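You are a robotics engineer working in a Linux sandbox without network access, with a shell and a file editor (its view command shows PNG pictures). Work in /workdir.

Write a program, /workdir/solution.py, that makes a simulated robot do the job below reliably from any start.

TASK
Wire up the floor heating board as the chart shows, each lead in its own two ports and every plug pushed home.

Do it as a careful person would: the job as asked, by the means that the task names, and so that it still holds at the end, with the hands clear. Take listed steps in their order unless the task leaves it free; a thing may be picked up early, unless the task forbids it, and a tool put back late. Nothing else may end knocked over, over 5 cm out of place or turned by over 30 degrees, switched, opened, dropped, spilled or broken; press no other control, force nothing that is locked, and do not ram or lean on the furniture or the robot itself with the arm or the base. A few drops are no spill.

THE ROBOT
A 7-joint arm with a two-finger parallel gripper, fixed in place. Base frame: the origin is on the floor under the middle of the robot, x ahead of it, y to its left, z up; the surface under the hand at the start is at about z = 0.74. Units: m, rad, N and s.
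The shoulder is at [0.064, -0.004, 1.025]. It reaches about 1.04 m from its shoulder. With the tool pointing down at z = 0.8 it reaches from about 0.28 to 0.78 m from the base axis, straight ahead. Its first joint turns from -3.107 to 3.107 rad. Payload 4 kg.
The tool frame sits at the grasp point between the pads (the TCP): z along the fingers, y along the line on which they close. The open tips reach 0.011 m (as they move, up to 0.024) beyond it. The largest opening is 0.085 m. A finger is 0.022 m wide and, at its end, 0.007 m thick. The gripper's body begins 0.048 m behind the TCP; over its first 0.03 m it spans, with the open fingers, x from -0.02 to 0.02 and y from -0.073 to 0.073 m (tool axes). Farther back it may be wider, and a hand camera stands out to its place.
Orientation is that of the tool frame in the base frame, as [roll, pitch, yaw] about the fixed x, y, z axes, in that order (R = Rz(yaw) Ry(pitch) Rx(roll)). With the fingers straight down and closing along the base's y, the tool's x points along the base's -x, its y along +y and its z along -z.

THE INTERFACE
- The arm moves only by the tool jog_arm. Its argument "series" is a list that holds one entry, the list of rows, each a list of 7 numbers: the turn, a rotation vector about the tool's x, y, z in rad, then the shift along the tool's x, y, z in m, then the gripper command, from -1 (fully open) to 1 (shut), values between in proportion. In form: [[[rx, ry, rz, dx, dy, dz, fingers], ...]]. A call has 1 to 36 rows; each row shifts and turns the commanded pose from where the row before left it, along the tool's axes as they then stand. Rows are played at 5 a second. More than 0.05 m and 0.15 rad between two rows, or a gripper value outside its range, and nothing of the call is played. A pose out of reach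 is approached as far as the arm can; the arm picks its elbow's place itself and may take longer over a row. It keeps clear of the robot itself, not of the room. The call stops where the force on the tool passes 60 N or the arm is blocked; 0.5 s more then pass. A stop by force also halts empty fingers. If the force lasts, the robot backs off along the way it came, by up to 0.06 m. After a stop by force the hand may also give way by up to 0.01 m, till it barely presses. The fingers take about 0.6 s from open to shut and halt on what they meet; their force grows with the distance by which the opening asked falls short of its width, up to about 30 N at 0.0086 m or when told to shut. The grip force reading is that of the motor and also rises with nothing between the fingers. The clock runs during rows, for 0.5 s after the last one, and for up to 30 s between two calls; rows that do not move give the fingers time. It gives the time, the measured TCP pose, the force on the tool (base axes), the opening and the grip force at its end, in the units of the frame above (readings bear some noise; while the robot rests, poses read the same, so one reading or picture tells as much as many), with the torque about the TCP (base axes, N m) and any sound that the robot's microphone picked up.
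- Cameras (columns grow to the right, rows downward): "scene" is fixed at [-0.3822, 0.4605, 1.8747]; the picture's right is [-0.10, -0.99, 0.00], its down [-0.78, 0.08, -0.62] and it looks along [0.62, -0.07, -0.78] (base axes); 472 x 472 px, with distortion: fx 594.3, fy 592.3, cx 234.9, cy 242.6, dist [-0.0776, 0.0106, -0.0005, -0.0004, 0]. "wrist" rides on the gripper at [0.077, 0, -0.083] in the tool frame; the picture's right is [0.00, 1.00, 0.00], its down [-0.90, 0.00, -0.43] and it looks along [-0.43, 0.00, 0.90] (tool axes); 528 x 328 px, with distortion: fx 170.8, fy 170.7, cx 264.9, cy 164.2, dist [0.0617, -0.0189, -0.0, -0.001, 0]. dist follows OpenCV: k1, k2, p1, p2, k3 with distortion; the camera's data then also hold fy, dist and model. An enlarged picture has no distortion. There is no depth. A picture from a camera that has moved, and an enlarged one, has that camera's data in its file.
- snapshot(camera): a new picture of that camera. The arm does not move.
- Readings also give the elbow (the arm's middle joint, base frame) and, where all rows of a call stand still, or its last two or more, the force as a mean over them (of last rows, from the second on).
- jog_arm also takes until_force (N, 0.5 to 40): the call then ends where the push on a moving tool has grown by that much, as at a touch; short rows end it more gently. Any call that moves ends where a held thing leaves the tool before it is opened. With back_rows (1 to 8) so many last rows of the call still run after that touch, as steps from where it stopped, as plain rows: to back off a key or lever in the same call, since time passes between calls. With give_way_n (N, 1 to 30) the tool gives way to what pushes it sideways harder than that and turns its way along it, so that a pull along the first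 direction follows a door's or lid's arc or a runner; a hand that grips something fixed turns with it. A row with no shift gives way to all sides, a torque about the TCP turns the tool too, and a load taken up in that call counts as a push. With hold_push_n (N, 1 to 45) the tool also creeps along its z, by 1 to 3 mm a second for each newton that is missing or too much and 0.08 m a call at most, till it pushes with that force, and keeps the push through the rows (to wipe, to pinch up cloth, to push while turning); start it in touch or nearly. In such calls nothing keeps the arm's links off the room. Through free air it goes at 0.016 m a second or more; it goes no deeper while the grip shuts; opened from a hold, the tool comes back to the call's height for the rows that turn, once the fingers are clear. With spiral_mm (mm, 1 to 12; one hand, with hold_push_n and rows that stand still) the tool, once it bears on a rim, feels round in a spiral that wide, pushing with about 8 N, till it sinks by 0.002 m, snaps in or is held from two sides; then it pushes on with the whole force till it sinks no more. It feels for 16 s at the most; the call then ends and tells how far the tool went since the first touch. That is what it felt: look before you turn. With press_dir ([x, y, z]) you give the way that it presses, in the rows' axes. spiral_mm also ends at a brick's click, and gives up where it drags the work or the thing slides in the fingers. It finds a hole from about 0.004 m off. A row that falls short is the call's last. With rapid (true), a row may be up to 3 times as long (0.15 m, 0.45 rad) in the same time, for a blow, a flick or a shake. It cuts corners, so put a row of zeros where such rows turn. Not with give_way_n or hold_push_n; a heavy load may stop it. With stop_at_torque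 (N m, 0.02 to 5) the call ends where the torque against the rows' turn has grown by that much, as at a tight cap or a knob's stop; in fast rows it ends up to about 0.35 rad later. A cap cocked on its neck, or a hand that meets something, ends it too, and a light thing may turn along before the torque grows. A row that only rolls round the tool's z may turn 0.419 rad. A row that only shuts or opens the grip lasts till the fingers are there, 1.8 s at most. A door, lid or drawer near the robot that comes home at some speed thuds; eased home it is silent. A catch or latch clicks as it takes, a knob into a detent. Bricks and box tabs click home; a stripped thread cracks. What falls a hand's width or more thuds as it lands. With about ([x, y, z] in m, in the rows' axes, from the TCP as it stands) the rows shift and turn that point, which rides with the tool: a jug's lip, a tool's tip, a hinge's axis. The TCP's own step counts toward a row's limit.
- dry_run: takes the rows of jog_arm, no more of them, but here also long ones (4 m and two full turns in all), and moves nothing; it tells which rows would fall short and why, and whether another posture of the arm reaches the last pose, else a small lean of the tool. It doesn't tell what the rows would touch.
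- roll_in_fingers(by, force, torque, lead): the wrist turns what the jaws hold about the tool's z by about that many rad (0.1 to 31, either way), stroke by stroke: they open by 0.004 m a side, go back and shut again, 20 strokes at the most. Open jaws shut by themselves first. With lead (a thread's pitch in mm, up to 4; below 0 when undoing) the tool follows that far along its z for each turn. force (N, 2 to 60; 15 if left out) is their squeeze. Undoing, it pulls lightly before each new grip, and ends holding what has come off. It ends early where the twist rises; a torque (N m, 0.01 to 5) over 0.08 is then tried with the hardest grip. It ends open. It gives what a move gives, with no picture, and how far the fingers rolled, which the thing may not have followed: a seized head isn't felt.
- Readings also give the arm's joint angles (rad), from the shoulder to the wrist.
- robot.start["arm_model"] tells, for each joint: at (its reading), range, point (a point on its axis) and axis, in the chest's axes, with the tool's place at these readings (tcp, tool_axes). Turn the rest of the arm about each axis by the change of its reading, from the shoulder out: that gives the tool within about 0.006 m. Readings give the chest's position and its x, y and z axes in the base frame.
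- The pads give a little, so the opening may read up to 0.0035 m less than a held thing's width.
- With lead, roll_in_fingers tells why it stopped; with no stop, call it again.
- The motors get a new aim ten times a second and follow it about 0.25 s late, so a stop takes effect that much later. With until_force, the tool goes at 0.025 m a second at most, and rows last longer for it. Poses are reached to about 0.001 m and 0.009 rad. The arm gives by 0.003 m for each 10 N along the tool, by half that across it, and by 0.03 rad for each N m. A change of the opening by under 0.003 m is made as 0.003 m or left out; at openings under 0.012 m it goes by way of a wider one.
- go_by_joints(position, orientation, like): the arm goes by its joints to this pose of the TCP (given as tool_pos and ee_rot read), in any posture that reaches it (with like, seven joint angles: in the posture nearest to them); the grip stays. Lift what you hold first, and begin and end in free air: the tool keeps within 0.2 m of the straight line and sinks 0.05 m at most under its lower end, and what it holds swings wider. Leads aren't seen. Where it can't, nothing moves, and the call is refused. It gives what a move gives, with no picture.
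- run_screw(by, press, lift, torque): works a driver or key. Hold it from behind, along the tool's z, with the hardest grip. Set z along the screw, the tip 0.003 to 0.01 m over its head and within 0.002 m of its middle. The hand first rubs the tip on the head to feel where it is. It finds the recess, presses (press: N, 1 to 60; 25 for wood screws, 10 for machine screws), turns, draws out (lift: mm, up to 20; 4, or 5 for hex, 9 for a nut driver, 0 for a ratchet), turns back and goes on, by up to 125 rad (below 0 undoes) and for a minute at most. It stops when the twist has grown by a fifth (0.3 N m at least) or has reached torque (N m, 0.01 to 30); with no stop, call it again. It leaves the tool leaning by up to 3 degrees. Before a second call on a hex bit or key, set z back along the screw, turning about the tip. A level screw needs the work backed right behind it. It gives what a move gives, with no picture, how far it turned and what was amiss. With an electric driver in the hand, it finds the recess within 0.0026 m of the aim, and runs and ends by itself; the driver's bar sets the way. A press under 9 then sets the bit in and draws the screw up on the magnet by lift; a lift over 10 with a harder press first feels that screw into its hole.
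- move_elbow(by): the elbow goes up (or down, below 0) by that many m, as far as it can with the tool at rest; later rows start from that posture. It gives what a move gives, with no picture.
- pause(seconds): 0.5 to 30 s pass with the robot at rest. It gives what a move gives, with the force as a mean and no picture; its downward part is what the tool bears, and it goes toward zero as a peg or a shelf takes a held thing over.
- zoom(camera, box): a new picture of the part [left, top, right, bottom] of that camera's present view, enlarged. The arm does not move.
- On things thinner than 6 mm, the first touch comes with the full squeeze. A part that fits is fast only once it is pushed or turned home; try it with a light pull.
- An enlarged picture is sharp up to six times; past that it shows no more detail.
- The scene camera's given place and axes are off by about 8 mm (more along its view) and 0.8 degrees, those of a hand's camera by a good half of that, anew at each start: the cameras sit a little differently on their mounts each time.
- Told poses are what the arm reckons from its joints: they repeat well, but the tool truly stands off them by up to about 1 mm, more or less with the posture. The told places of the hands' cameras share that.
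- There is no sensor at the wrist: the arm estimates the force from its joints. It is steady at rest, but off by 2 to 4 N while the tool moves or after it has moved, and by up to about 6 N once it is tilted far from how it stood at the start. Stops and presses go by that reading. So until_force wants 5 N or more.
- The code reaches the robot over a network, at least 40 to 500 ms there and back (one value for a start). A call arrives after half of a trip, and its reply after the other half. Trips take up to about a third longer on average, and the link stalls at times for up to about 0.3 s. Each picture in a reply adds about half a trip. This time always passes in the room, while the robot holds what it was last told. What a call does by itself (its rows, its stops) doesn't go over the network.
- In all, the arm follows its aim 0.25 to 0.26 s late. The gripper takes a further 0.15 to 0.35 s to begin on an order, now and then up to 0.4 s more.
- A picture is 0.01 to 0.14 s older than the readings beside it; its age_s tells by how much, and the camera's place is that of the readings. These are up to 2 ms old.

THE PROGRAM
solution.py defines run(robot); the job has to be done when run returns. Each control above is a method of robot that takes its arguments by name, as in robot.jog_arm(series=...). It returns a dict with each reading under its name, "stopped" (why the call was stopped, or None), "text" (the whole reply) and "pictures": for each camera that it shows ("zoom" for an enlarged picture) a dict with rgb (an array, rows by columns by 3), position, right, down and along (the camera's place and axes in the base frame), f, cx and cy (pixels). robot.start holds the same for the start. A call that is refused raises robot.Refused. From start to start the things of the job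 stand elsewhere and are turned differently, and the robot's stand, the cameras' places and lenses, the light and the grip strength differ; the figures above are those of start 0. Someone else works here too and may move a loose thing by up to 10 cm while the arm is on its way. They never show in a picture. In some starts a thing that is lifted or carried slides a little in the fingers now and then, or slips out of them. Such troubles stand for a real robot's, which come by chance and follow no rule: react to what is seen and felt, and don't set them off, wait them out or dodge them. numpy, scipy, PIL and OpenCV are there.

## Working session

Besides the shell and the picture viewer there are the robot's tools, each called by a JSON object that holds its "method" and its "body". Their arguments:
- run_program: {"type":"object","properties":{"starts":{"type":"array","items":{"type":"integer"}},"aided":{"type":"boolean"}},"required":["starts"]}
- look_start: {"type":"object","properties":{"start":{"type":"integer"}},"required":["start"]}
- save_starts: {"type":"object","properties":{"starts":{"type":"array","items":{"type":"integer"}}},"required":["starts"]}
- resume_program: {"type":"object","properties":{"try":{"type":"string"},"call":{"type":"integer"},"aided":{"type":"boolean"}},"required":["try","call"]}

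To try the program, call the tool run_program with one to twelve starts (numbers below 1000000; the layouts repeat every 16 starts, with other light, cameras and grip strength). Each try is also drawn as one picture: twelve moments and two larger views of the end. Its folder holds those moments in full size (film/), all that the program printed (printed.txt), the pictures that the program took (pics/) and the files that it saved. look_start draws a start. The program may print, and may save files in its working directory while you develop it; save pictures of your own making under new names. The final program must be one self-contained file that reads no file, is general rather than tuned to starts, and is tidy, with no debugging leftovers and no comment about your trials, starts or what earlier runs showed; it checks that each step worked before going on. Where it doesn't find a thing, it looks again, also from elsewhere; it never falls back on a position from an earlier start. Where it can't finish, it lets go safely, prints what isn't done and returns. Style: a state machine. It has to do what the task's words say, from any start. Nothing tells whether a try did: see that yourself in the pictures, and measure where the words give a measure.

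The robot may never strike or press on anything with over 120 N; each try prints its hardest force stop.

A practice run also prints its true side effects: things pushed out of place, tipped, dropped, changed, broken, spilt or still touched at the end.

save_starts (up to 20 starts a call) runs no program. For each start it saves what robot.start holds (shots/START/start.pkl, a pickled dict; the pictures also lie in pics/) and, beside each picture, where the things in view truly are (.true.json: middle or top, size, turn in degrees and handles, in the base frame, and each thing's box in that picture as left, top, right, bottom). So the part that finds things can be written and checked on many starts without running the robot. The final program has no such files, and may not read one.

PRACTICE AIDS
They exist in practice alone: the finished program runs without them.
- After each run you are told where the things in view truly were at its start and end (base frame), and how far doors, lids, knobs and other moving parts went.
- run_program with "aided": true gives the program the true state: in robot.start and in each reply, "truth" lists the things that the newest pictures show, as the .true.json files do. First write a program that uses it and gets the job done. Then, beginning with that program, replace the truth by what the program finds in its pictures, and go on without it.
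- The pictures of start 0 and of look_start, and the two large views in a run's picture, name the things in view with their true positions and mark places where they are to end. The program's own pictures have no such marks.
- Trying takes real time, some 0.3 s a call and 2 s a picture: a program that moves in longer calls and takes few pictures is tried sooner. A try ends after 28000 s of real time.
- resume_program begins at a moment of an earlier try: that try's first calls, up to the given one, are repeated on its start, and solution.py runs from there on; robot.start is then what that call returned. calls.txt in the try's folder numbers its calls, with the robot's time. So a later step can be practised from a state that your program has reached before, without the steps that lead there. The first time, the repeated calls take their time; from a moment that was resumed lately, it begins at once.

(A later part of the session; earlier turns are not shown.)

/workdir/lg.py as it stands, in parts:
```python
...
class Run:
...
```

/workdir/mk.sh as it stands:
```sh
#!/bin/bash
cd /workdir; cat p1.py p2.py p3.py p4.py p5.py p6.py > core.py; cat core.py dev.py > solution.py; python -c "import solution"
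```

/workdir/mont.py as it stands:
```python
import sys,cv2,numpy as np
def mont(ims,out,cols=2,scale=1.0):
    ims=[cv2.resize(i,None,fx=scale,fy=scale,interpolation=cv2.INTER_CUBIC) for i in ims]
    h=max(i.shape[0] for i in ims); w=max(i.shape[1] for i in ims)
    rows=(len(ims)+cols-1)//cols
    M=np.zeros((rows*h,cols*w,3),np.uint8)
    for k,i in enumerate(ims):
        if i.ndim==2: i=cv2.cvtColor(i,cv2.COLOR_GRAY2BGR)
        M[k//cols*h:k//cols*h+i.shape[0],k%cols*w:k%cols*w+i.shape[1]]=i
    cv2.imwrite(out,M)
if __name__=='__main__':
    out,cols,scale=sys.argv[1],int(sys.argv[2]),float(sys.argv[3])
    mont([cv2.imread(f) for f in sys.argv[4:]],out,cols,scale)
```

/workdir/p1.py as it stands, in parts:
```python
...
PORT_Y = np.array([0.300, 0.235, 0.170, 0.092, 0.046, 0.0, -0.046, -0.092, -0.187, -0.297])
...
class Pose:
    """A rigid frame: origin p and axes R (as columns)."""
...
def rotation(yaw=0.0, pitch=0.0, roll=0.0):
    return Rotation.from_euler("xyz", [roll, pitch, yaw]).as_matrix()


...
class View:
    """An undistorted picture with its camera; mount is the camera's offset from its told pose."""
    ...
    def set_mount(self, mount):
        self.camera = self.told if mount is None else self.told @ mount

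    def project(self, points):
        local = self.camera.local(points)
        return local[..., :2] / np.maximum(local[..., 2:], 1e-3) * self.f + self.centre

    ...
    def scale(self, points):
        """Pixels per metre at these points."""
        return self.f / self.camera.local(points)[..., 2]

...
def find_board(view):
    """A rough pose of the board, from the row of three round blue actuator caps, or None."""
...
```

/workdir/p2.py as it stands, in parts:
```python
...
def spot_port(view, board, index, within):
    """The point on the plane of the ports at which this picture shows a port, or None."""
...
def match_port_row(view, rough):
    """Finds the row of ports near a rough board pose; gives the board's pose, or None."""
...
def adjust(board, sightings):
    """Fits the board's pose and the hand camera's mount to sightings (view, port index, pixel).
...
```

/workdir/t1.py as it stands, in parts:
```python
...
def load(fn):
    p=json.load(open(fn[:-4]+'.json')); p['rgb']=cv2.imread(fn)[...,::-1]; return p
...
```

```bash
cd /workdir; cat > t15.py <<'E'
from lg import *
import sys
def sightings(R):
    V=list(R.V.items())[:8]; P=R.L[0][2]['pictures']
    board=find_board(View(P['scene'])) or find_board(View(P['wrist']))
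    V[0][1].set_mount(None)
    board=match_port_row(V[0][1],board); S=[]; mount=None
    for k,(n,v) in enumerate(V):
        v.set_mount(mount)
        for i in range(10):
            p=spot_port(v,board,i,0.012 if k==0 else 0.010)
            if p is not None: S.append((v,i,v.project(p)))
        board,mount,mis=adjust(board,S)
    return V,S,board,mount
if __name__=='__main__':
  for run in sys.argv[1:]:
    R=Run(run); V,S,board,mount=sightings(R)
    print(run, R.L[0][2]['chest position'], R.L[0][2]['chest axes'], R.L[0][2]['joint angles'])
    for name,free in (('base',[]),('tilt',[10,11]),('f',[12]),('scale',[13]),('all',[10,11,12,13]),('lag',[14])):
        def mis(y):
            x=np.zeros(15); x[list(range(10))+free]=y
            b=Pose(board.p+x[:3],rotation(board.heading+x[3],x[10],x[11])); m=Pose(x[4:7],Rotation.from_rotvec(x[7:10]).as_matrix())
            E=[]
            for v,i,px in S:
                v.set_mount(m); port=b([0,PORT_Y[i]*(1+x[13]),0])
                E.append(((v.project(port)-v.centre)*(1+x[12])+v.centre-px)/v.scale(port)/0.0003)
            return np.concatenate(E+[x[4:7]/0.01,x[7:10]/0.02,[(b.p[2]-0.786)/0.0004]])
        f=least_squares(mis,np.zeros(10+len(free)),x_scale=0.001)
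        print(name,board.p+f.x[:3],np.degrees(board.heading+f.x[3]),f.x[4:7]*1000,f.x[7:],'rms',0.3*np.sqrt(np.mean(f.fun[:-7]**2)))
E
python t15.py 020_start606 016_start606 015_start14 020_start734
```

```text
020_start606 [-0.0, 0.0, 1.0249] [[1.0, 0.0002, 0.0], [-0.0002, 1.0, 0.0], [0.0, 0.0, 1.0]] [2.14, -0.745, 1.346, 1.466, 0.749, 1.799, 2.484]
base [0.465 0.388 0.785] 45.65306546060694 [-3.383  2.798 -2.473] [ 0.001  0.004 -0.001] rms 0.7481337927748798
tilt [0.465 0.388 0.785] 45.60422161019373 [-3.253  2.862 -2.463] [ 0.001  0.003 -0.001 -0.015 -0.001] rms 0.7461069606911102
f [0.465 0.388 0.785] 45.6536424203809 [-3.33   2.749 -0.578] [ 0.     0.004 -0.001 -0.007] rms 0.7399750772776059
scale [0.465 0.388 0.785] 45.63192718129664 [-3.312  2.463 -3.011] [ 0.001  0.003 -0.001  0.005] rms 0.6477263412033077
all [0.465 0.387 0.785] 45.51023195501062 [-2.888  2.423  1.123] [-0.     0.001 -0.001  0.04  -0.002 -0.017  0.006] rms 0.5950033681782423
lag [0.465 0.388 0.785] 45.65306097449698 [-3.383  2.798 -2.473] [ 0.001  0.004 -0.001  0.   ] rms 0.7481338428709259
016_start606 [-0.0, 0.0, 1.0249] [[1.0, 0.0002, 0.0], [-0.0002, 1.0, 0.0], [0.0, 0.0, 1.0]] [2.14, -0.745, 1.346, 1.466, 0.749, 1.799, 2.484]
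base [0.464 0.388 0.787] 45.77411208248685 [-2.305  4.298 -4.198] [ 0.002 -0.002 -0.005] rms 0.6700987393040737
tilt [0.464 0.387 0.787] 45.569071132473994 [-1.625  4.625 -4.161] [ 0.003 -0.006 -0.006  0.012 -0.004] rms 0.6515033102952102
f [0.464 0.388 0.786] 45.780865460135885 [-2.302  4.373 -6.648] [ 0.003 -0.002 -0.005  0.009] rms 0.6629973648250986
scale [0.464 0.389 0.786] 45.81330147704448 [-2.284  4.218 -5.802] [ 0.003  0.002 -0.005  0.01 ] rms 0.32301658036317854
all [0.463 0.388 0.786] 45.76538229688247 [-2.118  4.156 -1.791] [ 0.003  0.001 -0.005  0.004 -0.001 -0.016  0.011] rms 0.2794441390973849
lag [0.464 0.388 0.787] 45.77408512630627 [-2.305  4.298 -4.198] [ 0.002 -0.002 -0.005  0.   ] rms 0.6700986688698303
015_start14 [-0.0001, -0.0, 1.0247] [[1.0, 0.0002, 0.0], [-0.0002, 1.0, 0.0], [0.0, 0.0, 1.0]] [-0.503, 0.251, -1.033, 1.504, 0.215, 1.506, 2.611]
base [0.466 0.383 0.785] 45.03174759466097 [ 0.818  1.834 -3.406] [-0.009  0.002 -0.01 ] rms 0.239795963300732
tilt [0.466 0.383 0.785] 45.1087695878385 [ 0.592  1.789 -3.406] [-0.009  0.004 -0.01   0.059  0.001] rms 0.23033115140398416
f [0.466 0.383 0.786] 45.03381345906899 [ 0.861  1.696 -1.401] [-0.01   0.002 -0.01  -0.008] rms 0.22172374637209882
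scale [0.466 0.383 0.786] 45.033949101644154 [ 0.805  1.944 -3.28 ] [-0.009  0.003 -0.01  -0.001] rms 0.22494387006233194
all [0.466 0.383 0.786] 45.10419053870473 [ 0.617  1.772 -1.803] [-0.01   0.004 -0.01  -0.035  0.001 -0.006 -0.001] rms 0.20314887594670025
lag [0.466 0.383 0.785] 45.0317456758277 [ 0.818  1.834 -3.406] [-0.009  0.002 -0.01   0.   ] rms 0.23979576213997508
020_start734 [-0.0002, 0.0001, 1.0248] [[1.0, 0.0002, 0.0], [-0.0002, 1.0, 0.0], [0.0, 0.0, 1.0]] [0.251, 0.265, 0.494, 1.401, -0.126, 1.506, -2.902]
base [0.465 0.381 0.785] 45.00121536069767 [ 3.795  1.514 -8.598] [-0.013  0.008  0.01 ] rms 0.40498372719713827
tilt [0.465 0.381 0.785] 45.152156255897985 [ 3.453  1.498 -8.58 ] [-0.013  0.009  0.01   0.036  0.003] rms 0.38208105081879185
f [0.465 0.381 0.785] 44.99239691841451 [ 3.505  1.517 -4.45 ] [-0.013  0.009  0.01  -0.017] rms 0.3607085024205872
scale [0.465 0.381 0.785] 45.00266630085966 [ 3.531  1.921 -8.186] [-0.012  0.009  0.01  -0.004] rms 0.2687698820674946
all [0.464 0.381 0.785] 45.116745172561465 [ 3.133  1.873 -6.085] [-0.013  0.011  0.01   0.03   0.002 -0.008 -0.004] rms 0.2181985479970161
lag [0.465 0.381 0.785] 45.00121586827256 [ 3.795  1.514 -8.598] [-0.013  0.008  0.01   0.   ] rms 0.40498399401576235
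```

```bash
cd /workdir; python - <<'E'
import json,pickle
import numpy as np
np.set_printoptions(precision=4,suppress=True,linewidth=190)
for s in (606,14):
    T=json.load(open(f'shots/{s}/pics/000_scene.true.json'))
    T=T if isinstance(T,list) else T.get('things',T)
    for t in T:
        if 'plug' not in t['name'] and 'lead' not in t['name']: print(s,{k:v for k,v in t.items() if k!='box'})
    S=pickle.load(open(f'shots/{s}/start.pkl','rb')); print(S['arm_model'], S['tool_pos'])
E
```

```text
{'at': [2.13925, -0.74613, 1.34617, 1.46608, 0.74857, 1.79978, 2.48413], 'range': [[-3.05433, 3.05433], [-2.19911, 2.19911], [-3.05433, 3.05433], [0.03491, 2.53073], [-3.05433, 3.05433], [-2.04204, 2.04204], [-3.05433, 3.05433]], 'point': [[0.06, 0.0, -0.1284], [0.0645, 0.0029, 0.0], [0.1468, -0.114, 0.1545], [0.22, -0.2313, 0.3132], [0.3763, -0.1033, 0.3648], [0.4576, -0.0397, 0.3888], [0.4576, -0.0398, 0.2214]], 'axis': [[0.0, 0.0, 1.0], [-0.8428, -0.5383, 0.0], [-0.3654, 0.572, -0.7343], [-0.5731, 0.4834, 0.6617], [-0.7677, -0.5991, -0.2272], [-0.615, 0.7886, -0.0015], [-0.0011, 0.001, 1.0]], 'slides': [False, False, False, False, False, False, False], 'tcp': [0.4578, -0.0399, 0.0793], 'tool_axes': [[-1.0, -0.0049, -0.0011], [-0.0049, 1.0, -0.001], [0.0011, -0.001, -1.0]]} [0.4578, -0.0399, 1.1042]
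{'at': [-0.50335, 0.2508, -1.03271, 1.50517, 0.2152, 1.50587, 2.61171], 'range': [[-3.05433, 3.05433], [-2.19911, 2.19911], [-3.05433, 3.05433], [0.03491, 2.53073], [-3.05433, 3.05433], [-2.04204, 2.04204], [-3.05433, 3.05433]], 'point': [[0.06, 0.0, -0.1284], [0.0574, -0.0047, 0.0], [0.1001, -0.0355, 0.2038], [0.1428, -0.0552, 0.409], [0.3192, 0.0552, 0.3971], [0.4104, 0.1087, 0.3904], [0.4105, 0.109, 0.2229]], 'axis': [[0.0, 0.0, 1.0], [0.4823, 0.876, 0.0], [-0.2174, 0.1197, -0.9687], [-0.4815, 0.8501, 0.2132], [-0.8615, -0.5038, 0.0633], [-0.5049, 0.8632, 0.0001], [-0.0013, -0.0009, 1.0]], 'slides': [False, False, False, False, False, False, False], 'tcp': [0.4107, 0.1091, 0.0809], 'tool_axes': [[-1.0, 0.0007, -0.0013], [0.0007, 1.0, 0.0009], [0.0013, 0.0009, -1.0]]} [0.4109, 0.1092, 1.1056]
```

```bash
cd /workdir; head -c 1500 shots/606/pics/000_scene.true.json; echo; python - <<'E'
import json
for s in (606,14):
    T=json.load(open(f'shots/{s}/pics/000_scene.true.json'))
    print(type(T), len(T))
    for t in (T if isinstance(T,list) else []): print(s,t.get('name'),t.get('centre'),t.get('turn'))
E
```

```text
{"time_s": 0.0, "things": [{"name": "red lead", "centre": [0.219, 0.369, 0.743], "corners": [[0.322, 0.378, 0.748], [0.253, 0.466, 0.748], [0.16, 0.38, 0.742], [0.197, 0.308, 0.742]], "top_z": 0.748, "box": [181, 298, 265, 350]}, {"name": "red plug", "centre": [0.27, 0.48, 0.748], "size": [0.016, 0.016, 0.048], "yaw": -52.0, "tilt": 90, "foot_top_z": [0.74, 0.756], "box": [162, 320, 182, 333]}, {"name": "red plug", "centre": [0.339, 0.391, 0.748], "size": [0.016, 0.016, 0.048], "yaw": -52.0, "tilt": 90, "foot_top_z": [0.74, 0.756], "box": [189, 290, 209, 302]}, {"name": "blue lead", "centre": [0.045, 0.441, 0.743], "corners": [[0.149, 0.436, 0.748], [0.093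, 0.533, 0.748], [-0.02, 0.449, 0.741], [0.019, 0.382, 0.739]], "top_z": 0.748, "box": [179, 358, 273, 428]}, {"name": "blue plug", "centre": [0.112, 0.544, 0.748], "size": [0.016, 0.016, 0.048], "yaw": -60.0, "tilt": 90, "foot_top_z": [0.74, 0.756], "box": [159, 382, 181, 397]}, {"name": "blue plug", "centre": [0.167, 0.446, 0.748], "size": [0.016, 0.016, 0.048], "yaw": -60.0, "tilt": 90, "foot_top_z": [0.74, 0.756], "box": [196, 347, 217, 361]}, {"name": "yellow lead", "centre": [0.431, 0.185, 0.743], "corners": [[0.423, 0.119, 0.742], [0.529, 0.218, 0.748], [0.441, 0.287, 0.748], [0.371, 0.164, 0.742]], "top_z": 0.748, "box": [223, 234, 290, 268]}, {"name": "yellow plug", "centre": [0.455, 0.304, 0.748], "size": [0.016, 0.016, 0.048], "yaw": -40.0, "tilt": 90, "foot_top_z": [0.74, 0.756], "box": [204, 254, 223, 263]}, {"n
<class 'dict'> 2
<class 'dict'> 2
```

```bash
cd /workdir; python - <<'E'
import json
for s in (606,14):
    T=json.load(open(f'shots/{s}/pics/000_scene.true.json'))['things']
    for t in T:
        if 'plug' not in t['name'] and 'lead' not in t['name']: print(s,{k:v for k,v in t.items() if k!='box'})
        else: print(s,t['name'],t['centre'])
E
```

```text
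606 red lead [0.219, 0.369, 0.743]
606 red plug [0.27, 0.48, 0.748]
606 red plug [0.339, 0.391, 0.748]
606 blue lead [0.045, 0.441, 0.743]
606 blue plug [0.112, 0.544, 0.748]
606 blue plug [0.167, 0.446, 0.748]
606 yellow lead [0.431, 0.185, 0.743]
606 yellow plug [0.455, 0.304, 0.748]
606 yellow plug [0.543, 0.235, 0.748]
606 green lead [0.537, 0.04, 0.743]
606 green plug [0.498, 0.156, 0.748]
606 green plug [0.609, 0.139, 0.748]
606 black lead [0.358, 0.236, 0.744]
606 black plug [0.426, 0.339, 0.748]
606 black plug [0.48, 0.241, 0.748]
14 red lead [0.219, 0.369, 0.743]
14 red plug [0.27, 0.48, 0.748]
14 red plug [0.339, 0.391, 0.748]
14 blue lead [0.045, 0.441, 0.743]
14 blue plug [0.112, 0.544, 0.748]
14 blue plug [0.167, 0.446, 0.748]
14 yellow lead [0.431, 0.185, 0.743]
14 yellow plug [0.455, 0.304, 0.748]
14 yellow plug [0.543, 0.235, 0.748]
14 green lead [0.537, 0.04, 0.743]
14 green plug [0.498, 0.156, 0.748]
14 green plug [0.609, 0.139, 0.748]
14 black lead [0.358, 0.236, 0.744]
14 black plug [0.426, 0.339, 0.748]
14 black plug [0.48, 0.241, 0.748]
```

```bash
cd /workdir; ./mk.sh; cat odd.sh; grep -n 'in hand\|seated' runs/016_start606/dbg.txt | cut -c1-170 | head -40
```

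```text
#!/bin/bash
python sm.py "$@" | sed -E 's/ g0.01[56][0-9]?//g; s/ CHECK_ALL@.*//; s/ \*park.*//; s/ \*entry \[-?0\. +-?0\.\] lvl [0-9.]+ L 0.2 0.0//g' | grep -v -E '^[0-9]+ [a-z]+ [0-9] hov z-?[01]\.[0-9] p-?0\.0[0-9] s(1\.00|0\.[89][0-9]) @[0-9]+ ih -?[012]\.[0-9] [^@<]* SNAP P-?[0-9.]+/[0-9]+ @[0-9]+ seat -?[01]\.[0-9] s[0-9.]+$' | grep -v -E '^[0-9]+ [a-z]+ None hov z-?[01]\.[0-9] p-?0\.0[0-9] s(1\.00|0\.[89][0-9]) MOVE_ASIDE@[0-9]+$' | grep -v -E '^ FIND_BOARD@0 MEASURE_PORTS@[0-9]+ READ_CHART@2[0-9]$' | sed -E 's/the force on the tool changed by as much/force/g' | cut -c1-260
132:[151] in hand [-0.1503  0.2407 -1.2426] [-0.0001 -0.1331  0.0042] 1.0 hole None
342:[343] in hand [ 0.0114  0.2812 -0.0937] [-0.001  -0.0341  0.0035] 1.0 hole [-0.     -2.0864 -1.0096]
357:[363] seated [0. 0. 0.] 0.0
358:[363] seated [0. 0. 0.] 0.0
359:[363] seated [0. 0. 0.] 0.0
360:[363] seated [0. 0. 0.] 0.0
361:[363] seated [0. 0. 0.] 0.0
362:[363] seated [-1.6661 -2.8562  0.0551] 1.0
364:[365] seated [-1.5688 -4.0511 -0.5719] 0.9593023255813954
382:[380] in hand [-0.1184  0.589  -0.0047] [-0.      0.006   0.0046] 1.0 hole [ 0.     -1.2403 -0.3452]
392:[393] seated [-0.0853 -2.8504 -0.3933] 1.0
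519:[528] in hand [-0.7437  0.3939  0.8775] [-0.0009 -0.0122  0.0063] 0.9807692307692307 hole [-0.     -1.2108 -0.2295]
535:[546] seated [-1.353  -0.9052  0.0302] 0.12903225806451613
536:[548] seated [-1.2222  0.5063  0.0101] 0.14619883040935672
574:[587] in hand [-0.0882  0.1932 -1.1104] [-0.0001 -0.0983  0.0017] 1.0 hole [ 0.     -3.0692 -1.892 ]
681:[708] seated [0. 0. 0.] 0.0
682:[708] seated [0. 0. 0.] 0.0
683:[708] seated [0. 0. 0.] 0.0
684:[708] seated [-13.3477   3.3079  -0.054 ] 0.3333333333333333
685:[708] seated [0. 0. 0.] 0.0
686:[708] seated [0. 0. 0.] 0.0
687:[708] seated [0. 0. 0.] 0.0
688:[708] seated [0. 0. 0.] 0.0
689:[708] seated [0. 0. 0.] 0.0
690:[708] seated [ 0.7578 -2.416  -0.0624] 0.15254237288135594
701:[724] seated [0. 0. 0.] 0.0
702:[724] seated [0. 0. 0.] 0.0
703:[724] seated [0. 0. 0.] 0.0
704:[724] seated [-14.0471   3.1946  -0.0526] 0.2711864406779661
705:[724] seated [0. 0. 0.] 0.0
706:[724] seated [0. 0. 0.] 0.0
707:[724] seated [0. 0. 0.] 0.0
708:[724] seated [0. 0. 0.] 0.0
709:[724] seated [0. 0. 0.] 0.0
710:[724] seated [-1.2746 -2.1482 -0.0589] 0.15254237288135591
721:[740] seated [0. 0. 0.] 0.0
722:[740] seated [0. 0. 0.] 0.0
723:[740] seated [0. 0. 0.] 0.0
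724:[740] seated [-10.8702   3.7291  -0.0504] 0.288135593220339
725:[740] seated [0. 0. 0.] 0.0
```

{"method": "run_program", "body": {"starts": [606,734,752,733]}}

```text
start 606: the program ran to its end; ended at 1611 s after 782 calls; force stops 0; side effects: none; picture: runs/022_start606/film.png
truly, at the start (base frame, m): red lead middle [0.219, 0.369, 0.743]; red plug middle [0.27, 0.48, 0.748], turned -52.0 degrees; red plug middle [0.339, 0.391, 0.748], turned -52.0 degrees; blue lead middle [0.045, 0.441, 0.743]; blue plug middle [0.112, 0.544, 0.748], turned -60.0 degrees; blue plug middle [0.167, 0.446, 0.748], turned -60.0 degrees; yellow lead middle [0.431, 0.185, 0.743]; yellow plug middle [0.455, 0.304, 0.748], turned -40.0 degrees; yellow plug middle [0.543, 0.235, 0.748], turned -40.0 degrees; green lead middle [0.537, 0.04, 0.743]; green plug middle [0.498, 0.156, 0.748], turned -9.0 degrees; green plug middle [0.609, 0.139, 0.748], turned -9.0 degrees; black lead middle [0.358, 0.236, 0.744]; black plug middle [0.426, 0.339, 0.748], turned -61.0 degrees; black plug middle [0.48, 0.241, 0.748], turned -60.0 degrees
truly, at the end (base frame, m): red lead middle [0.249, 0.442, 0.763]; red plug middle [0.244, 0.584, 0.785], turned -45.0 degrees; red plug middle [0.391, 0.437, 0.785], turned -45.0 degrees; blue lead middle [0.329, 0.38, 0.768]; blue plug middle [0.289, 0.538, 0.785], turned -48.0 degrees; blue plug middle [0.456, 0.37, 0.785], turned -42.0 degrees; yellow lead middle [0.358, 0.355, 0.773]; yellow plug middle [0.336, 0.492, 0.785], turned -44.0 degrees; yellow plug middle [0.424, 0.404, 0.785], turned -43.0 degrees; green lead middle [0.459, 0.241, 0.771]; green plug middle [0.521, 0.307, 0.785], turned -46.0 degrees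; green plug middle [0.588, 0.24, 0.785], turned -46.0 degrees; black lead middle [0.415, 0.143, 0.743]; black plug middle [0.357, 0.307, 0.748], turned 20.0 degrees; black plug middle [0.563, 0.126, 0.748], turned -60.0 degrees
Not done: these leads are not home at both ends: black.

start 734: the program ran to its end; ended at 657 s after 371 calls; force stops 0; side effects: none; picture: runs/022_start734/film.png
truly, at the start (base frame, m): red lead middle [0.219, 0.369, 0.743]; red plug middle [0.27, 0.48, 0.748], turned -52.0 degrees; red plug middle [0.339, 0.391, 0.748], turned -52.0 degrees; blue lead middle [0.045, 0.441, 0.743]; blue plug middle [0.112, 0.544, 0.748], turned -60.0 degrees; blue plug middle [0.167, 0.446, 0.748], turned -60.0 degrees; yellow lead middle [0.431, 0.185, 0.743]; yellow plug middle [0.455, 0.304, 0.748], turned -40.0 degrees; yellow plug middle [0.543, 0.235, 0.748], turned -40.0 degrees; green lead middle [0.537, 0.04, 0.743]; green plug middle [0.498, 0.156, 0.748], turned -9.0 degrees; green plug middle [0.609, 0.139, 0.748], turned -9.0 degrees; black lead middle [0.358, 0.236, 0.744]; black plug middle [0.426, 0.339, 0.748], turned -61.0 degrees; black plug middle [0.48, 0.241, 0.748], turned -60.0 degrees
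truly, at the end (base frame, m): red lead middle [0.25, 0.441, 0.762]; red plug middle [0.244, 0.584, 0.785], turned -44.0 degrees; red plug middle [0.391, 0.437, 0.785], turned -45.0 degrees; blue lead middle [0.307, 0.388, 0.769]; blue plug middle [0.29, 0.538, 0.785], turned -45.0 degrees; blue plug middle [0.456, 0.372, 0.785], turned -46.0 degrees; yellow lead middle [0.305, 0.374, 0.762]; yellow plug middle [0.335, 0.491, 0.785], turned -45.0 degrees; yellow plug middle [0.424, 0.404, 0.785], turned -45.0 degrees; green lead middle [0.481, 0.197, 0.765]; green plug middle [0.521, 0.306, 0.785], turned -45.0 degrees; green plug middle [0.589, 0.239, 0.786], turned -45.0 degrees; black lead middle [0.507, 0.228, 0.778]; black plug middle [0.488, 0.34, 0.785], turned -48.0 degrees; black plug middle [0.666, 0.162, 0.785], turned -46.0 degrees
All ten plugs are home.

start 752: the program ran to its end; ended at 632 s after 352 calls; force stops 0; side effects: none; picture: runs/022_start752/film.png
truly, at the start (base frame, m): red lead middle [0.299, 0.287, 0.744]; red plug middle [0.366, 0.392, 0.748], turned -57.0 degrees; red plug middle [0.42, 0.291, 0.748], turned -60.0 degrees; blue lead middle [0.146, 0.467, 0.743]; blue plug middle [0.213, 0.569, 0.748], turned -60.0 degrees; blue plug middle [0.268, 0.472, 0.748], turned -60.0 degrees; yellow lead middle [0.388, 0.269, 0.743]; yellow plug middle [0.459, 0.369, 0.748], turned -63.0 degrees; yellow plug middle [0.51, 0.269, 0.748], turned -63.0 degrees; green lead middle [0.516, 0.024, 0.742]; green plug middle [0.583, 0.128, 0.748], turned -52.0 degrees; green plug middle [0.626, 0.047, 0.748], turned -52.0 degrees; black lead middle [0.527, 0.135, 0.743]; black plug middle [0.563, 0.251, 0.748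], turned -44.0 degrees; black plug middle [0.643, 0.173, 0.748], turned -44.0 degrees
truly, at the end (base frame, m): red lead middle [0.321, 0.441, 0.762]; red plug middle [0.315, 0.584, 0.785], turned -44.0 degrees; red plug middle [0.462, 0.437, 0.785], turned -46.0 degrees; blue lead middle [0.378, 0.388, 0.768]; blue plug middle [0.361, 0.538, 0.785], turned -45.0 degrees; blue plug middle [0.527, 0.372, 0.785], turned -46.0 degrees; yellow lead middle [0.377, 0.373, 0.762]; yellow plug middle [0.407, 0.492, 0.785], turned -45.0 degrees; yellow plug middle [0.495, 0.404, 0.785], turned -45.0 degrees; green lead middle [0.551, 0.199, 0.762]; green plug middle [0.592, 0.307, 0.785], turned -45.0 degrees; green plug middle [0.659, 0.239, 0.785], turned -45.0 degrees; black lead middle [0.584, 0.186, 0.77]; black plug middle [0.56, 0.339, 0.785], turned -44.0 degrees; black plug middle [0.736, 0.161, 0.785], turned -45.0 degrees; wiring chart middle [0.68, 0.673, 0.873], turned -47.0 degrees
All ten plugs are home.

start 733: the program ran to its end; ended at 626 s after 358 calls; force stops 0; side effects: none; picture: runs/022_start733/film.png
truly, at the start (base frame, m): red lead middle [0.251, 0.39, 0.743]; red plug middle [0.236, 0.511, 0.748], turned -20.0 degrees; red plug middle [0.341, 0.473, 0.748], turned -20.0 degrees; blue lead middle [0.117, 0.536, 0.743]; blue plug middle [0.11, 0.658, 0.748], turned -24.0 degrees; blue plug middle [0.213, 0.613, 0.748], turned -24.0 degrees; yellow lead middle [0.352, 0.307, 0.743]; yellow plug middle [0.371, 0.427, 0.748], turned -37.0 degrees; yellow plug middle [0.461, 0.361, 0.748], turned -37.0 degrees; green lead middle [0.622, 0.079, 0.743]; green plug middle [0.648, 0.199, 0.748], turned -40.0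 degrees; green plug middle [0.735, 0.127, 0.748], turned -40.0 degrees; black lead middle [0.321, 0.202, 0.74]; black plug middle [0.342, 0.323, 0.749], turned -38.0 degrees; black plug middle [0.431, 0.254, 0.748], turned -38.0 degrees
truly, at the end (base frame, m): red lead middle [0.25, 0.512, 0.762]; red plug middle [0.245, 0.654, 0.785], turned -44.0 degrees; red plug middle [0.391, 0.507, 0.785], turned -45.0 degrees; blue lead middle [0.307, 0.459, 0.768]; blue plug middle [0.29, 0.608, 0.785], turned -45.0 degrees; blue plug middle [0.456, 0.443, 0.785], turned -46.0 degrees; yellow lead middle [0.306, 0.444, 0.762]; yellow plug middle [0.336, 0.563, 0.785], turned -45.0 degrees; yellow plug middle [0.424, 0.475, 0.785], turned -45.0 degrees; green lead middle [0.48, 0.269, 0.763]; green plug middle [0.521, 0.377, 0.785], turned -45.0 degrees; green plug middle [0.589, 0.31, 0.785], turned -45.0 degrees; black lead middle [0.516, 0.259, 0.762]; black plug middle [0.489, 0.41, 0.785], turned -45.0 degrees; black plug middle [0.666, 0.232, 0.785], turned -45.0 degrees; wiring chart middle [0.604, 0.711, 0.873], turned -58.0 degrees
All ten plugs are home.
```

```bash
cd /workdir; ./odd.sh 022_start606 022_start734 022_start752 022_start733 | cut -c1-220 | head -70; grep -n 'in hand\|seated' runs/022_start606/dbg.txt | grep -v '0. 0. 0.' | cut -c1-150 | head -50
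```

```text
== 022_start606
31 yellow None hov z0.6 p-0.01 s0.18
40 yellow None hov z0.5 p-0.01 s0.30
49 yellow None hov z0.9 p0.00 s0.15
58 yellow None PULL_CLEAR@60 *pull 0 [-0.09  -0.051] [-0.16  -0.055] [5. 5. 0.] < stopped in row 7: force > g0.0071
71 green None hov z0.4 p-0.02 s0.99 MOVE_ASIDE@78 < stopped in row 4: force >
103 black 6 hov z-0.1 p-0.00 s0.19
112 black 6 hov z-0.2 p0.00 s0.20
121 black 9 hov z-0.0 p0.00 s0.16
130 black 9 PULL_CLEAR@132 *pull 0 [-0.117 -0.104] [-0.185 -0.091] [-15. -15.   0.] g0.0071
143 blue None hov z-0.8 p0.00 s0.58 MOVE_ASIDE@150
159 red 0 hov z-0.2 p-0.00 s0.19
168 red 0 hov z-0.6 p0.01 s0.15
177 red 3 hov z-0.7 p0.01 s0.17
186 red 3 PULL_CLEAR@188 *pull 0 [-0.109  0.1  ] [-0.179  0.105] [-6. -6.  0.] g0.0071
199 red None hov z-0.4 p0.00 s0.34 MOVE_ASIDE@206
215 red None hov z-0.8 p0.01 s0.33 MOVE_ASIDE@222
231 black None hov z0.9 p0.11 s0.32 MOVE_ASIDE@238
272 blue 1 hov z2.7 p0.06 s0.97 @282 ih -0.6 1.0 -0.3 p0.01 s1.00 h 0.4 0.6 P2.6/13 SNAP P-0.4/12 @293 seat 1.5 s0.98
297 black None hov z-0.5 p0.01 s0.21
306 black None hov z-0.0 p0.00 s0.16
315 black None hov z-0.6 p0.01 s0.17
350 green 8 hov z0.7 p-0.01 s0.19
359 green 8 hov z1.2 p0.04 s0.17
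368 green 8 hov z0.6 p-0.01 s0.16
377 green 8 PULL_CLEAR@379 *pull 0 [-0.123 -0.301] [-0.177 -0.264] [-47. -47.   0.] g0.0071
390 green 8 hov z-0.4 p-0.00 s0.21
399 green 8 hov z-0.0 p-0.00 s0.21
408 green 8 hov z-0.4 p0.00 s0.20
417 green 8 PULL_CLEAR@419 *pull 0 [-0.18  -0.267] [-0.22  -0.223] [-62. -62.   0.] g0.0071
430 red 0 hov z0.0 p-0.00 s0.16
439 red 0 hov z-0.3 p-0.00 s0.17
448 red 3 hov z-1.6 p0.02 s0.66 @458 ih -1.5 1.3 1.2 p-0.03 s1.00 h 0.1 0.4 P3.0/13 SNAP P-1.2/11 @469 seat 1.2 s0.99
473 red 0 hov z0.7 p-0.01 s0.18
482 red 0 hov z0.4 p-0.01 s0.20
491 red 0 hov z0.6 p-0.01 s0.31 @501 ih -0.7 0.8 0.1 p0.00 s1.00 h 0.4 0.7 P1.9/15 SNAP P-2.2/15 @513 seat 2.4 s0.98
517 yellow 2 *entry [31.  0.] lvl 1.5 L 0.2 0.0 hov z0.5 p-0.01 s0.46 *entry [30.  0.] lvl 1.8 L 0.2 0.0 @527 ih -0.1 1.1 -0.2 p0.01 s1.00 h 0.3 0.2 P0.5/11 SNAP P-1.4/13 @538 seat 1.9 s0.97
542 yellow 4 hov z-0.5 p0.01 s0.63 @552 ih -0.5 1.2 1.0 p-0.02 s1.00 h 0.0 0.1 P3.9/20 SNAP P-0.4/19 @564 seat 0.9 s0.96
568 black 6 PULL_CLEAR@570 *pull 2 [-0.192  0.047] [-0.22   0.047] [-1. -1.  0.] g0.0023
604 black 9 *entry [23.  0.] lvl 5.0 L 0.2 0.0 hov z2.0 p0.10 s0.38 *entry [23.  0.] lvl 5.0 L 0.2 0.0 < stopped in row 5: force > @615 ih -9.5 1.1 -0.9 p0.04 s0.98 h -2.3 -1.1 SET_DOWN@615 *spot [-0.057 -0.299] [-0.21 -
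629 black 9 hov z-0.1 p0.00 s0.21 @644 seat 0.0 s0.00 @644 seat 0.0 s0.00 @644 seat 0.0 s0.00 @644 seat 0.0 s0.00 @644 seat 0.0 s0.00 @644 seat 0.0 s0.00 @644 seat 0.0 s0.00 @644 seat 0.0 s0.00 @644 seat 0.0 s0.00 @644 s
644 black 9 hov z0.3 p-0.00 s0.23 @659 seat 0.0 s0.00 @659 seat 0.0 s0.00 @659 seat 0.0 s0.00 @659 seat 0.0 s0.00 @659 seat 0.0 s0.00 @659 seat 0.0 s0.00 @659 seat 0.0 s0.00 @659 seat 0.0 s0.00 @659 seat 0.0 s0.00 @659 s
659 black 9 PULL_CLEAR@661 *pull 0 [-0.235 -0.181] [-0.22  -0.169] [-14. -14.   0.] g0.0071 @678 seat 0.0 s0.00 @678 seat 0.0 s0.00 @678 seat 0.0 s0.00 @678 seat 0.0 s0.00 @678 seat 0.0 s0.00 @678 seat 0.0 s0.00 @678 sea
678 black 9 hov z0.4 p-0.00 s0.53 @688 ih -0.5 1.1 0.2 p-0.01 s1.00 h -1.9 -0.6 P11.4/17 SET_DOWN@698 *spot [-0.052 -0.299] [-0.08 -0.3 ] < None ['heard: thud']> @712 seat 0.0 s0.00 @712 seat 0.0 s0.00 @712 seat 0.0 s0.0
712 black 9 hov z0.9 p-0.03 s0.68 @722 ih 0.1 1.0 0.5 p0.02 s1.00 h- P11.1/16 SET_DOWN@733 *spot [-0.052 -0.297] [-0.08 -0.3 ] @747 seat 0.0 s0.00 @747 seat 0.0 s0.00 @747 seat 0.0 s0.00 @747 seat 0.0 s0.00 @747 seat 0.0
747 black 9 hov z1.3 p0.03 s0.18 @762 seat 0.0 s0.00 @762 seat 0.0 s0.00 @762 seat 0.0 s0.00 @762 seat 0.0 s0.00 @762 seat 0.0 s0.00 @762 seat 0.0 s0.00 @762 seat 0.0 s0.00 @762 seat 0.0 s0.00 @762 seat 0.0 s0.00 @762 se
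762 black 9 PULL_CLEAR@764 *pull 0 [-0.083 -0.279] [-0.143 -0.25 ] [-35. -35.   0.] g0.0071
== 022_start734
47 green None hov z-0.3 p-0.01 s1.00 MOVE_ASIDE@54 < stopped in row 4: force >
222 yellow 4 hov z-0.3 p0.00 s0.93 < stopped in row 6: force > < stopped in row 3: force > SET_DOWN@232 *spot [-0.054 -0.002] [-0.11  0.01]
291 blue 1 *entry [21. -0.] lvl 1.5 L 0.2 0.0 hov z-0.6 p-0.00 s0.97 *entry [21. -0.] lvl 1.5 L 0.2 0.0 @301 ih -3.9 0.8 -0.1 p-0.02 s1.00 h -0.2 -1.0 P3.5/16 SNAP P-0.3/14 @312 seat 0.8 s0.99
== 022_start752
304 blue 1 *entry [36. -0.] lvl 1.5 L 0.2 0.0 hov z0.0 p-0.00 s0.71 *entry [36.  0.] lvl 1.5 L 0.2 0.0 @314 ih -7.5 -0.3 -0.1 p-0.03 s1.00 h 0.1 -0.3 SET_DOWN@314 *spot [-0.051  0.235] [-0.11  0.22]
== 022_start733
257 blue 1 *entry [19.  0.] lvl 1.5 L 0.2 0.0 hov z-0.1 p0.00 s0.80 *entry [20. -0.] lvl 1.5 L 0.2 0.0 @267 ih -6.3 0.3 -0.3 p-0.03 s1.00 h -0.1 -0.5 SET_DOWN@267 *spot [-0.05   0.235] [-0.11  0.22]
325 green 8 *entry [-15.  -0.] lvl 1.5 L 0.2 0.0 hov z-0.2 p-0.01 s1.00 *entry [-23.   0.] lvl 1.5 L 0.2 0.0 @335 ih -0.0 0.3 1.0 p-0.01 s1.00 h -0.1 -0.2 P3.3/19 SNAP P-0.4/17 @347 seat 0.7 s0.99
270:[257] in hand [-0.1958  1.2395  0.9094] [ 0.0018 -0.0147  0.0031] 1.0 hole [-0.     -0.0801  0.1079]
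279:[268] seated [-0.1705 -1.5095 -0.3755] 0.9942196531791907
297:[282] in hand [-0.5726  1.0166 -0.3251] [0.0001 0.011  0.0044] 1.0 hole [0.     0.4241 0.6358]
306:[293] seated [ 1.4674 -0.4319 -0.4102] 0.9825581395348837
359:[334] in hand [-0.469   1.0536  0.8345] [-0.0006  0.0005  0.0037] 1.0 hole [-0.     -0.7439  0.0985]
369:[346] seated [-0.0417 -1.6891 -0.5155] 0.9825581395348837
496:[458] in hand [-1.4715  1.253   1.1878] [ 0.0003 -0.0266  0.0004] 1.0 hole [0.     0.1093 0.417 ]
505:[469] seated [ 1.229  -1.2523 -0.2661] 0.9883720930232558
544:[501] in hand [-0.7369  0.8436  0.1263] [-0.0003  0.0004  0.0024] 1.0 hole [0.     0.4195 0.6885]
554:[513] seated [ 2.3767 -0.3644 -0.3521] 0.9766081871345029
570:[527] in hand [-0.1088  1.145  -0.1571] [-0.0005  0.0114  0.0019] 1.0 hole [0.     0.3179 0.155 ]
579:[538] seated [ 1.905  -0.474  -0.4851] 0.9707602339181286
595:[552] in hand [-0.4993  1.183   1.0144] [ 0.0002 -0.0184  0.0004] 1.0 hole [0.     0.0269 0.1325]
605:[564] seated [ 0.9119 -1.1411 -0.4752] 0.9590643274853801
629:[591] in hand [0.3568 1.0195 1.1069] [ 0.0006 -0.0195  0.0007] 1.0 hole [ 0.     -1.5636 -0.2278]
638:[602] seated [-0.7254 -2.3084 -0.5408] 0.9709302325581395
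653:[615] in hand [-9.517   1.0514 -0.8785] [0.0002 0.0367 0.002 ] 0.98 hole [ 0.     -2.2653 -1.0905]
668:[629] seated [ 2.624  -1.6465 -0.0316] 0.13559322033898305
686:[644] seated [ 0.7333 -1.4149 -0.0235] 0.15254237288135594
704:[659] seated [ 3.4748 -1.5801 -0.0275] 0.15254237288135594
722:[678] seated [ 3.2787 -1.6717 -0.0306] 0.15254237288135594
734:[688] in hand [-0.5188  1.1061  0.2252] [ 0.0005 -0.0097  0.0016] 1.0 hole [ 0.     -1.8604 -0.5792]
753:[712] seated [ 2.7452 -1.7364 -0.0329] 0.13559322033898305
765:[722] in hand [0.1143 1.0348 0.5057] [0.     0.0159 0.004 ] 1.0 hole None
784:[747] seated [ 1.3639 -0.9257 -0.0127] 0.13559322033898305
802:[762] seated [ 2.9501 -1.0798 -0.0117] 0.11864406779661016
811:[773] seated [-1.223  -2.5369 -0.3108] 0.9714285714285714
812:[775] seated [ 0.1039 -1.1875 -0.3725] 0.9588235294117647
813:[777] seated [ 1.4075 -0.8713 -0.1581] 1.0
814:[777] seated [-0.1536 -1.8941 -0.1273] 0.9545454545454546
815:[777] seated [ 1.2804 -1.4481 -0.3231] 0.9647058823529412
816:[779] seated [ 2.63   -0.3657 -0.1706] 0.9887640449438202
817:[779] seated [ 1.5291  0.8021 -0.3757] 0.9705882352941176
818:[779] seated [ 2.1065 -0.4902 -0.284 ] 0.9943181818181818
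```

```bash
cd /workdir; cat > t16.py <<'E'
from t15 import *
def axes_at(start,q):
    m=start['arm_model']; T=Pose(np.array(start['chest position']),np.eye(3)); out=[]
    for p,a,q0,qi in zip(m['point'],m['axis'],m['at'],q):
        p=np.array(p);a=np.array(a)
        out.append((T(p),T.R@a))
        Rm=Rotation.from_rotvec(a*(qi-q0)).as_matrix(); T=T@Pose(p-Rm@p,Rm)
    return out
def corr(ax,d):
    w=sum(a*di for (p,a),di in zip(ax,d)); v=sum(np.cross(p,a)*di for (p,a),di in zip(ax,d))
    return Pose(v,Rotation.from_rotvec(w).as_matrix())
if __name__=='__main__':
  for run in sys.argv[1:]:
    R=Run(run); V,S,board,mount=sightings(R); st=R.L[0][2]
    for n,v in V: v.q=np.array(R.L[n-1][2]['joint angles']); v.ax=axes_at(st,v.q); v.t0=v.told
    q0=np.array(st['joint angles'])
    print(run)
    for name,sig in (('none',1e-6),('off',0.003),('off',0.01),('gain',0.003)):
        def mis(x):
            b=Pose(board.p+x[:3],rotation(board.heading+x[3])); m=Pose(x[4:7],Rotation.from_rotvec(x[7:10]).as_matrix())
            for n,v in V: v.told=corr(v.ax,x[10:]*((v.q-q0) if name=='gain' else 1))@v.t0; v.set_mount(m)
            E=[]
            for v,i,px in S:
                port=b([0,PORT_Y[i],0])
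                E.append((v.project(port)-px)/v.scale(port)/0.0003)
            return np.concatenate(E+[x[4:7]/0.01,x[7:10]/0.02,[(b.p[2]-0.786)/0.0004],x[10:]/sig])
        f=least_squares(mis,np.zeros(17),x_scale=0.001)
        print(name,sig,board.p+f.x[:3],round(np.degrees(board.heading+f.x[3]),2),(f.x[4:7]*1000).round(1),(f.x[10:]*1000).round(1),'rms',round(0.3*np.sqrt(np.mean(f.fun[:-14]**2)),3))
E
python t16.py 020_start606 016_start606 015_start14 020_start734 015_start80008 015_start12
```

```text
020_start606
none 1e-06 [0.465 0.388 0.785] 45.65 [-3.4  2.8 -2.5] [ 0.  0.  0.  0. -0. -0. -0.] rms 0.748
off 0.003 [0.466 0.383 0.786] 45.08 [-2.9  3.8 -4.7] [ 0.2  3.4  5.1 -1.9 -3.1 -4.8  0.1] rms 0.144
off 0.01 [0.465 0.383 0.786] 45.17 [-2.8  3.8 -4.8] [ 1.9  3.7  5.2 -2.  -3.  -5.   0.5] rms 0.143
gain 0.003 [0.464 0.385 0.786] 45.39 [-3.5  4.  -4.8] [-1.6  0.6 -2.  -0.2  1.7  1.1 -1.4] rms 0.236
016_start606
none 1e-06 [0.464 0.388 0.787] 45.77 [-2.3  4.3 -4.2] [ 0. -0.  0.  0. -0. -0.  0.] rms 0.67
off 0.003 [0.464 0.383 0.786] 45.21 [-2.7  5.  -5.3] [ 0.1 -1.4  4.  -0.7 -2.9 -4.5 -0. ] rms 0.153
off 0.01 [0.464 0.383 0.786] 45.18 [-2.7  4.9 -5.3] [ 0.4 -1.3  4.2 -0.9 -3.  -4.7 -0.3] rms 0.152
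gain 0.003 [0.463 0.384 0.786] 45.44 [-2.3  4.9 -5.6] [0.1 5.  5.  0.  1.5 1.1 0.2] rms 0.16
015_start14
none 1e-06 [0.466 0.383 0.785] 45.03 [ 0.8  1.8 -3.4] [-0.  0. -0. -0.  0.  0.  0.] rms 0.24
off 0.003 [0.466 0.382 0.786] 44.96 [ 0.7  3.  -4.3] [-0.1  2.   1.3 -1.4  0.6 -0.   0.2] rms 0.151
off 0.01 [0.467 0.382 0.786] 44.93 [ 0.8  3.1 -4.4] [-0.6  2.2  1.3 -1.5  0.7 -0.2  1.7] rms 0.151
gain 0.003 [0.466 0.383 0.786] 45.05 [ 1.3  2.5 -4.3] [-0.9  0.3  2.3 -2.3 -0.6 -0.5  0.5] rms 0.107
020_start734
none 1e-06 [0.465 0.381 0.785] 45.0 [ 3.8  1.5 -8.6] [-0. -0. -0. -0.  0.  0.  0.] rms 0.405
off 0.003 [0.466 0.382 0.785] 44.94 [ 3.5  3.6 -9.9] [-0.1  2.6  1.  -3.3  0.9  0.  -0.1] rms 0.148
off 0.01 [0.466 0.381 0.785] 44.91 [ 3.5  3.7 -9.9] [-0.5  3.1  1.  -3.5  1.1 -0.2 -1.1] rms 0.146
gain 0.003 [0.465 0.383 0.786] 45.09 [ 3.1  3.2 -9.9] [-1.9 -1.7  0.1 -4.1 -0.4 -1.2 -1.2] rms 0.162
015_start80008
none 1e-06 [0.573 0.346 0.785] 44.9 [-3.3 -0.5  3.5] [-0.  0. -0. -0.  0.  0.  0.] rms 0.332
off 0.003 [0.573 0.347 0.786] 45.01 [-3.1  0.5  2.4] [-0.1  2.2 -1.  -1.1  0.2  1.   0.1] rms 0.129
off 0.01 [0.573 0.346 0.786] 44.94 [-3.   0.6  2.4] [-1.3  2.3 -1.1 -1.1  0.2  0.9  1. ] rms 0.129
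gain 0.003 [0.573 0.347 0.786] 45.03 [-2.8 -0.1  2.7] [-1.  -1.5  1.9 -3.5 -0.3 -1.7 -0.7] rms 0.109
015_start12
none 1e-06 [0.466 0.453 0.786] 44.97 [ -4.1  -4.5 -19.6] [-0.  0.  0.  0. -0. -0.  0.] rms 0.179
off 0.003 [0.467 0.452 0.786] 44.98 [ -4.   -2.9 -20.6] [-0.   2.7  0.9 -1.   0.2 -0.5  0.1] rms 0.108
off 0.01 [0.467 0.452 0.786] 44.97 [ -4.   -2.8 -20.9] [-0.1  3.3  0.7 -1.2  0.6 -1.1  0.7] rms 0.106
gain 0.003 [0.467 0.453 0.786] 44.96 [ -3.5  -3.6 -20.4] [-0.7  1.   1.8 -1.2 -0.1 -0.5  0.3] rms 0.078
```

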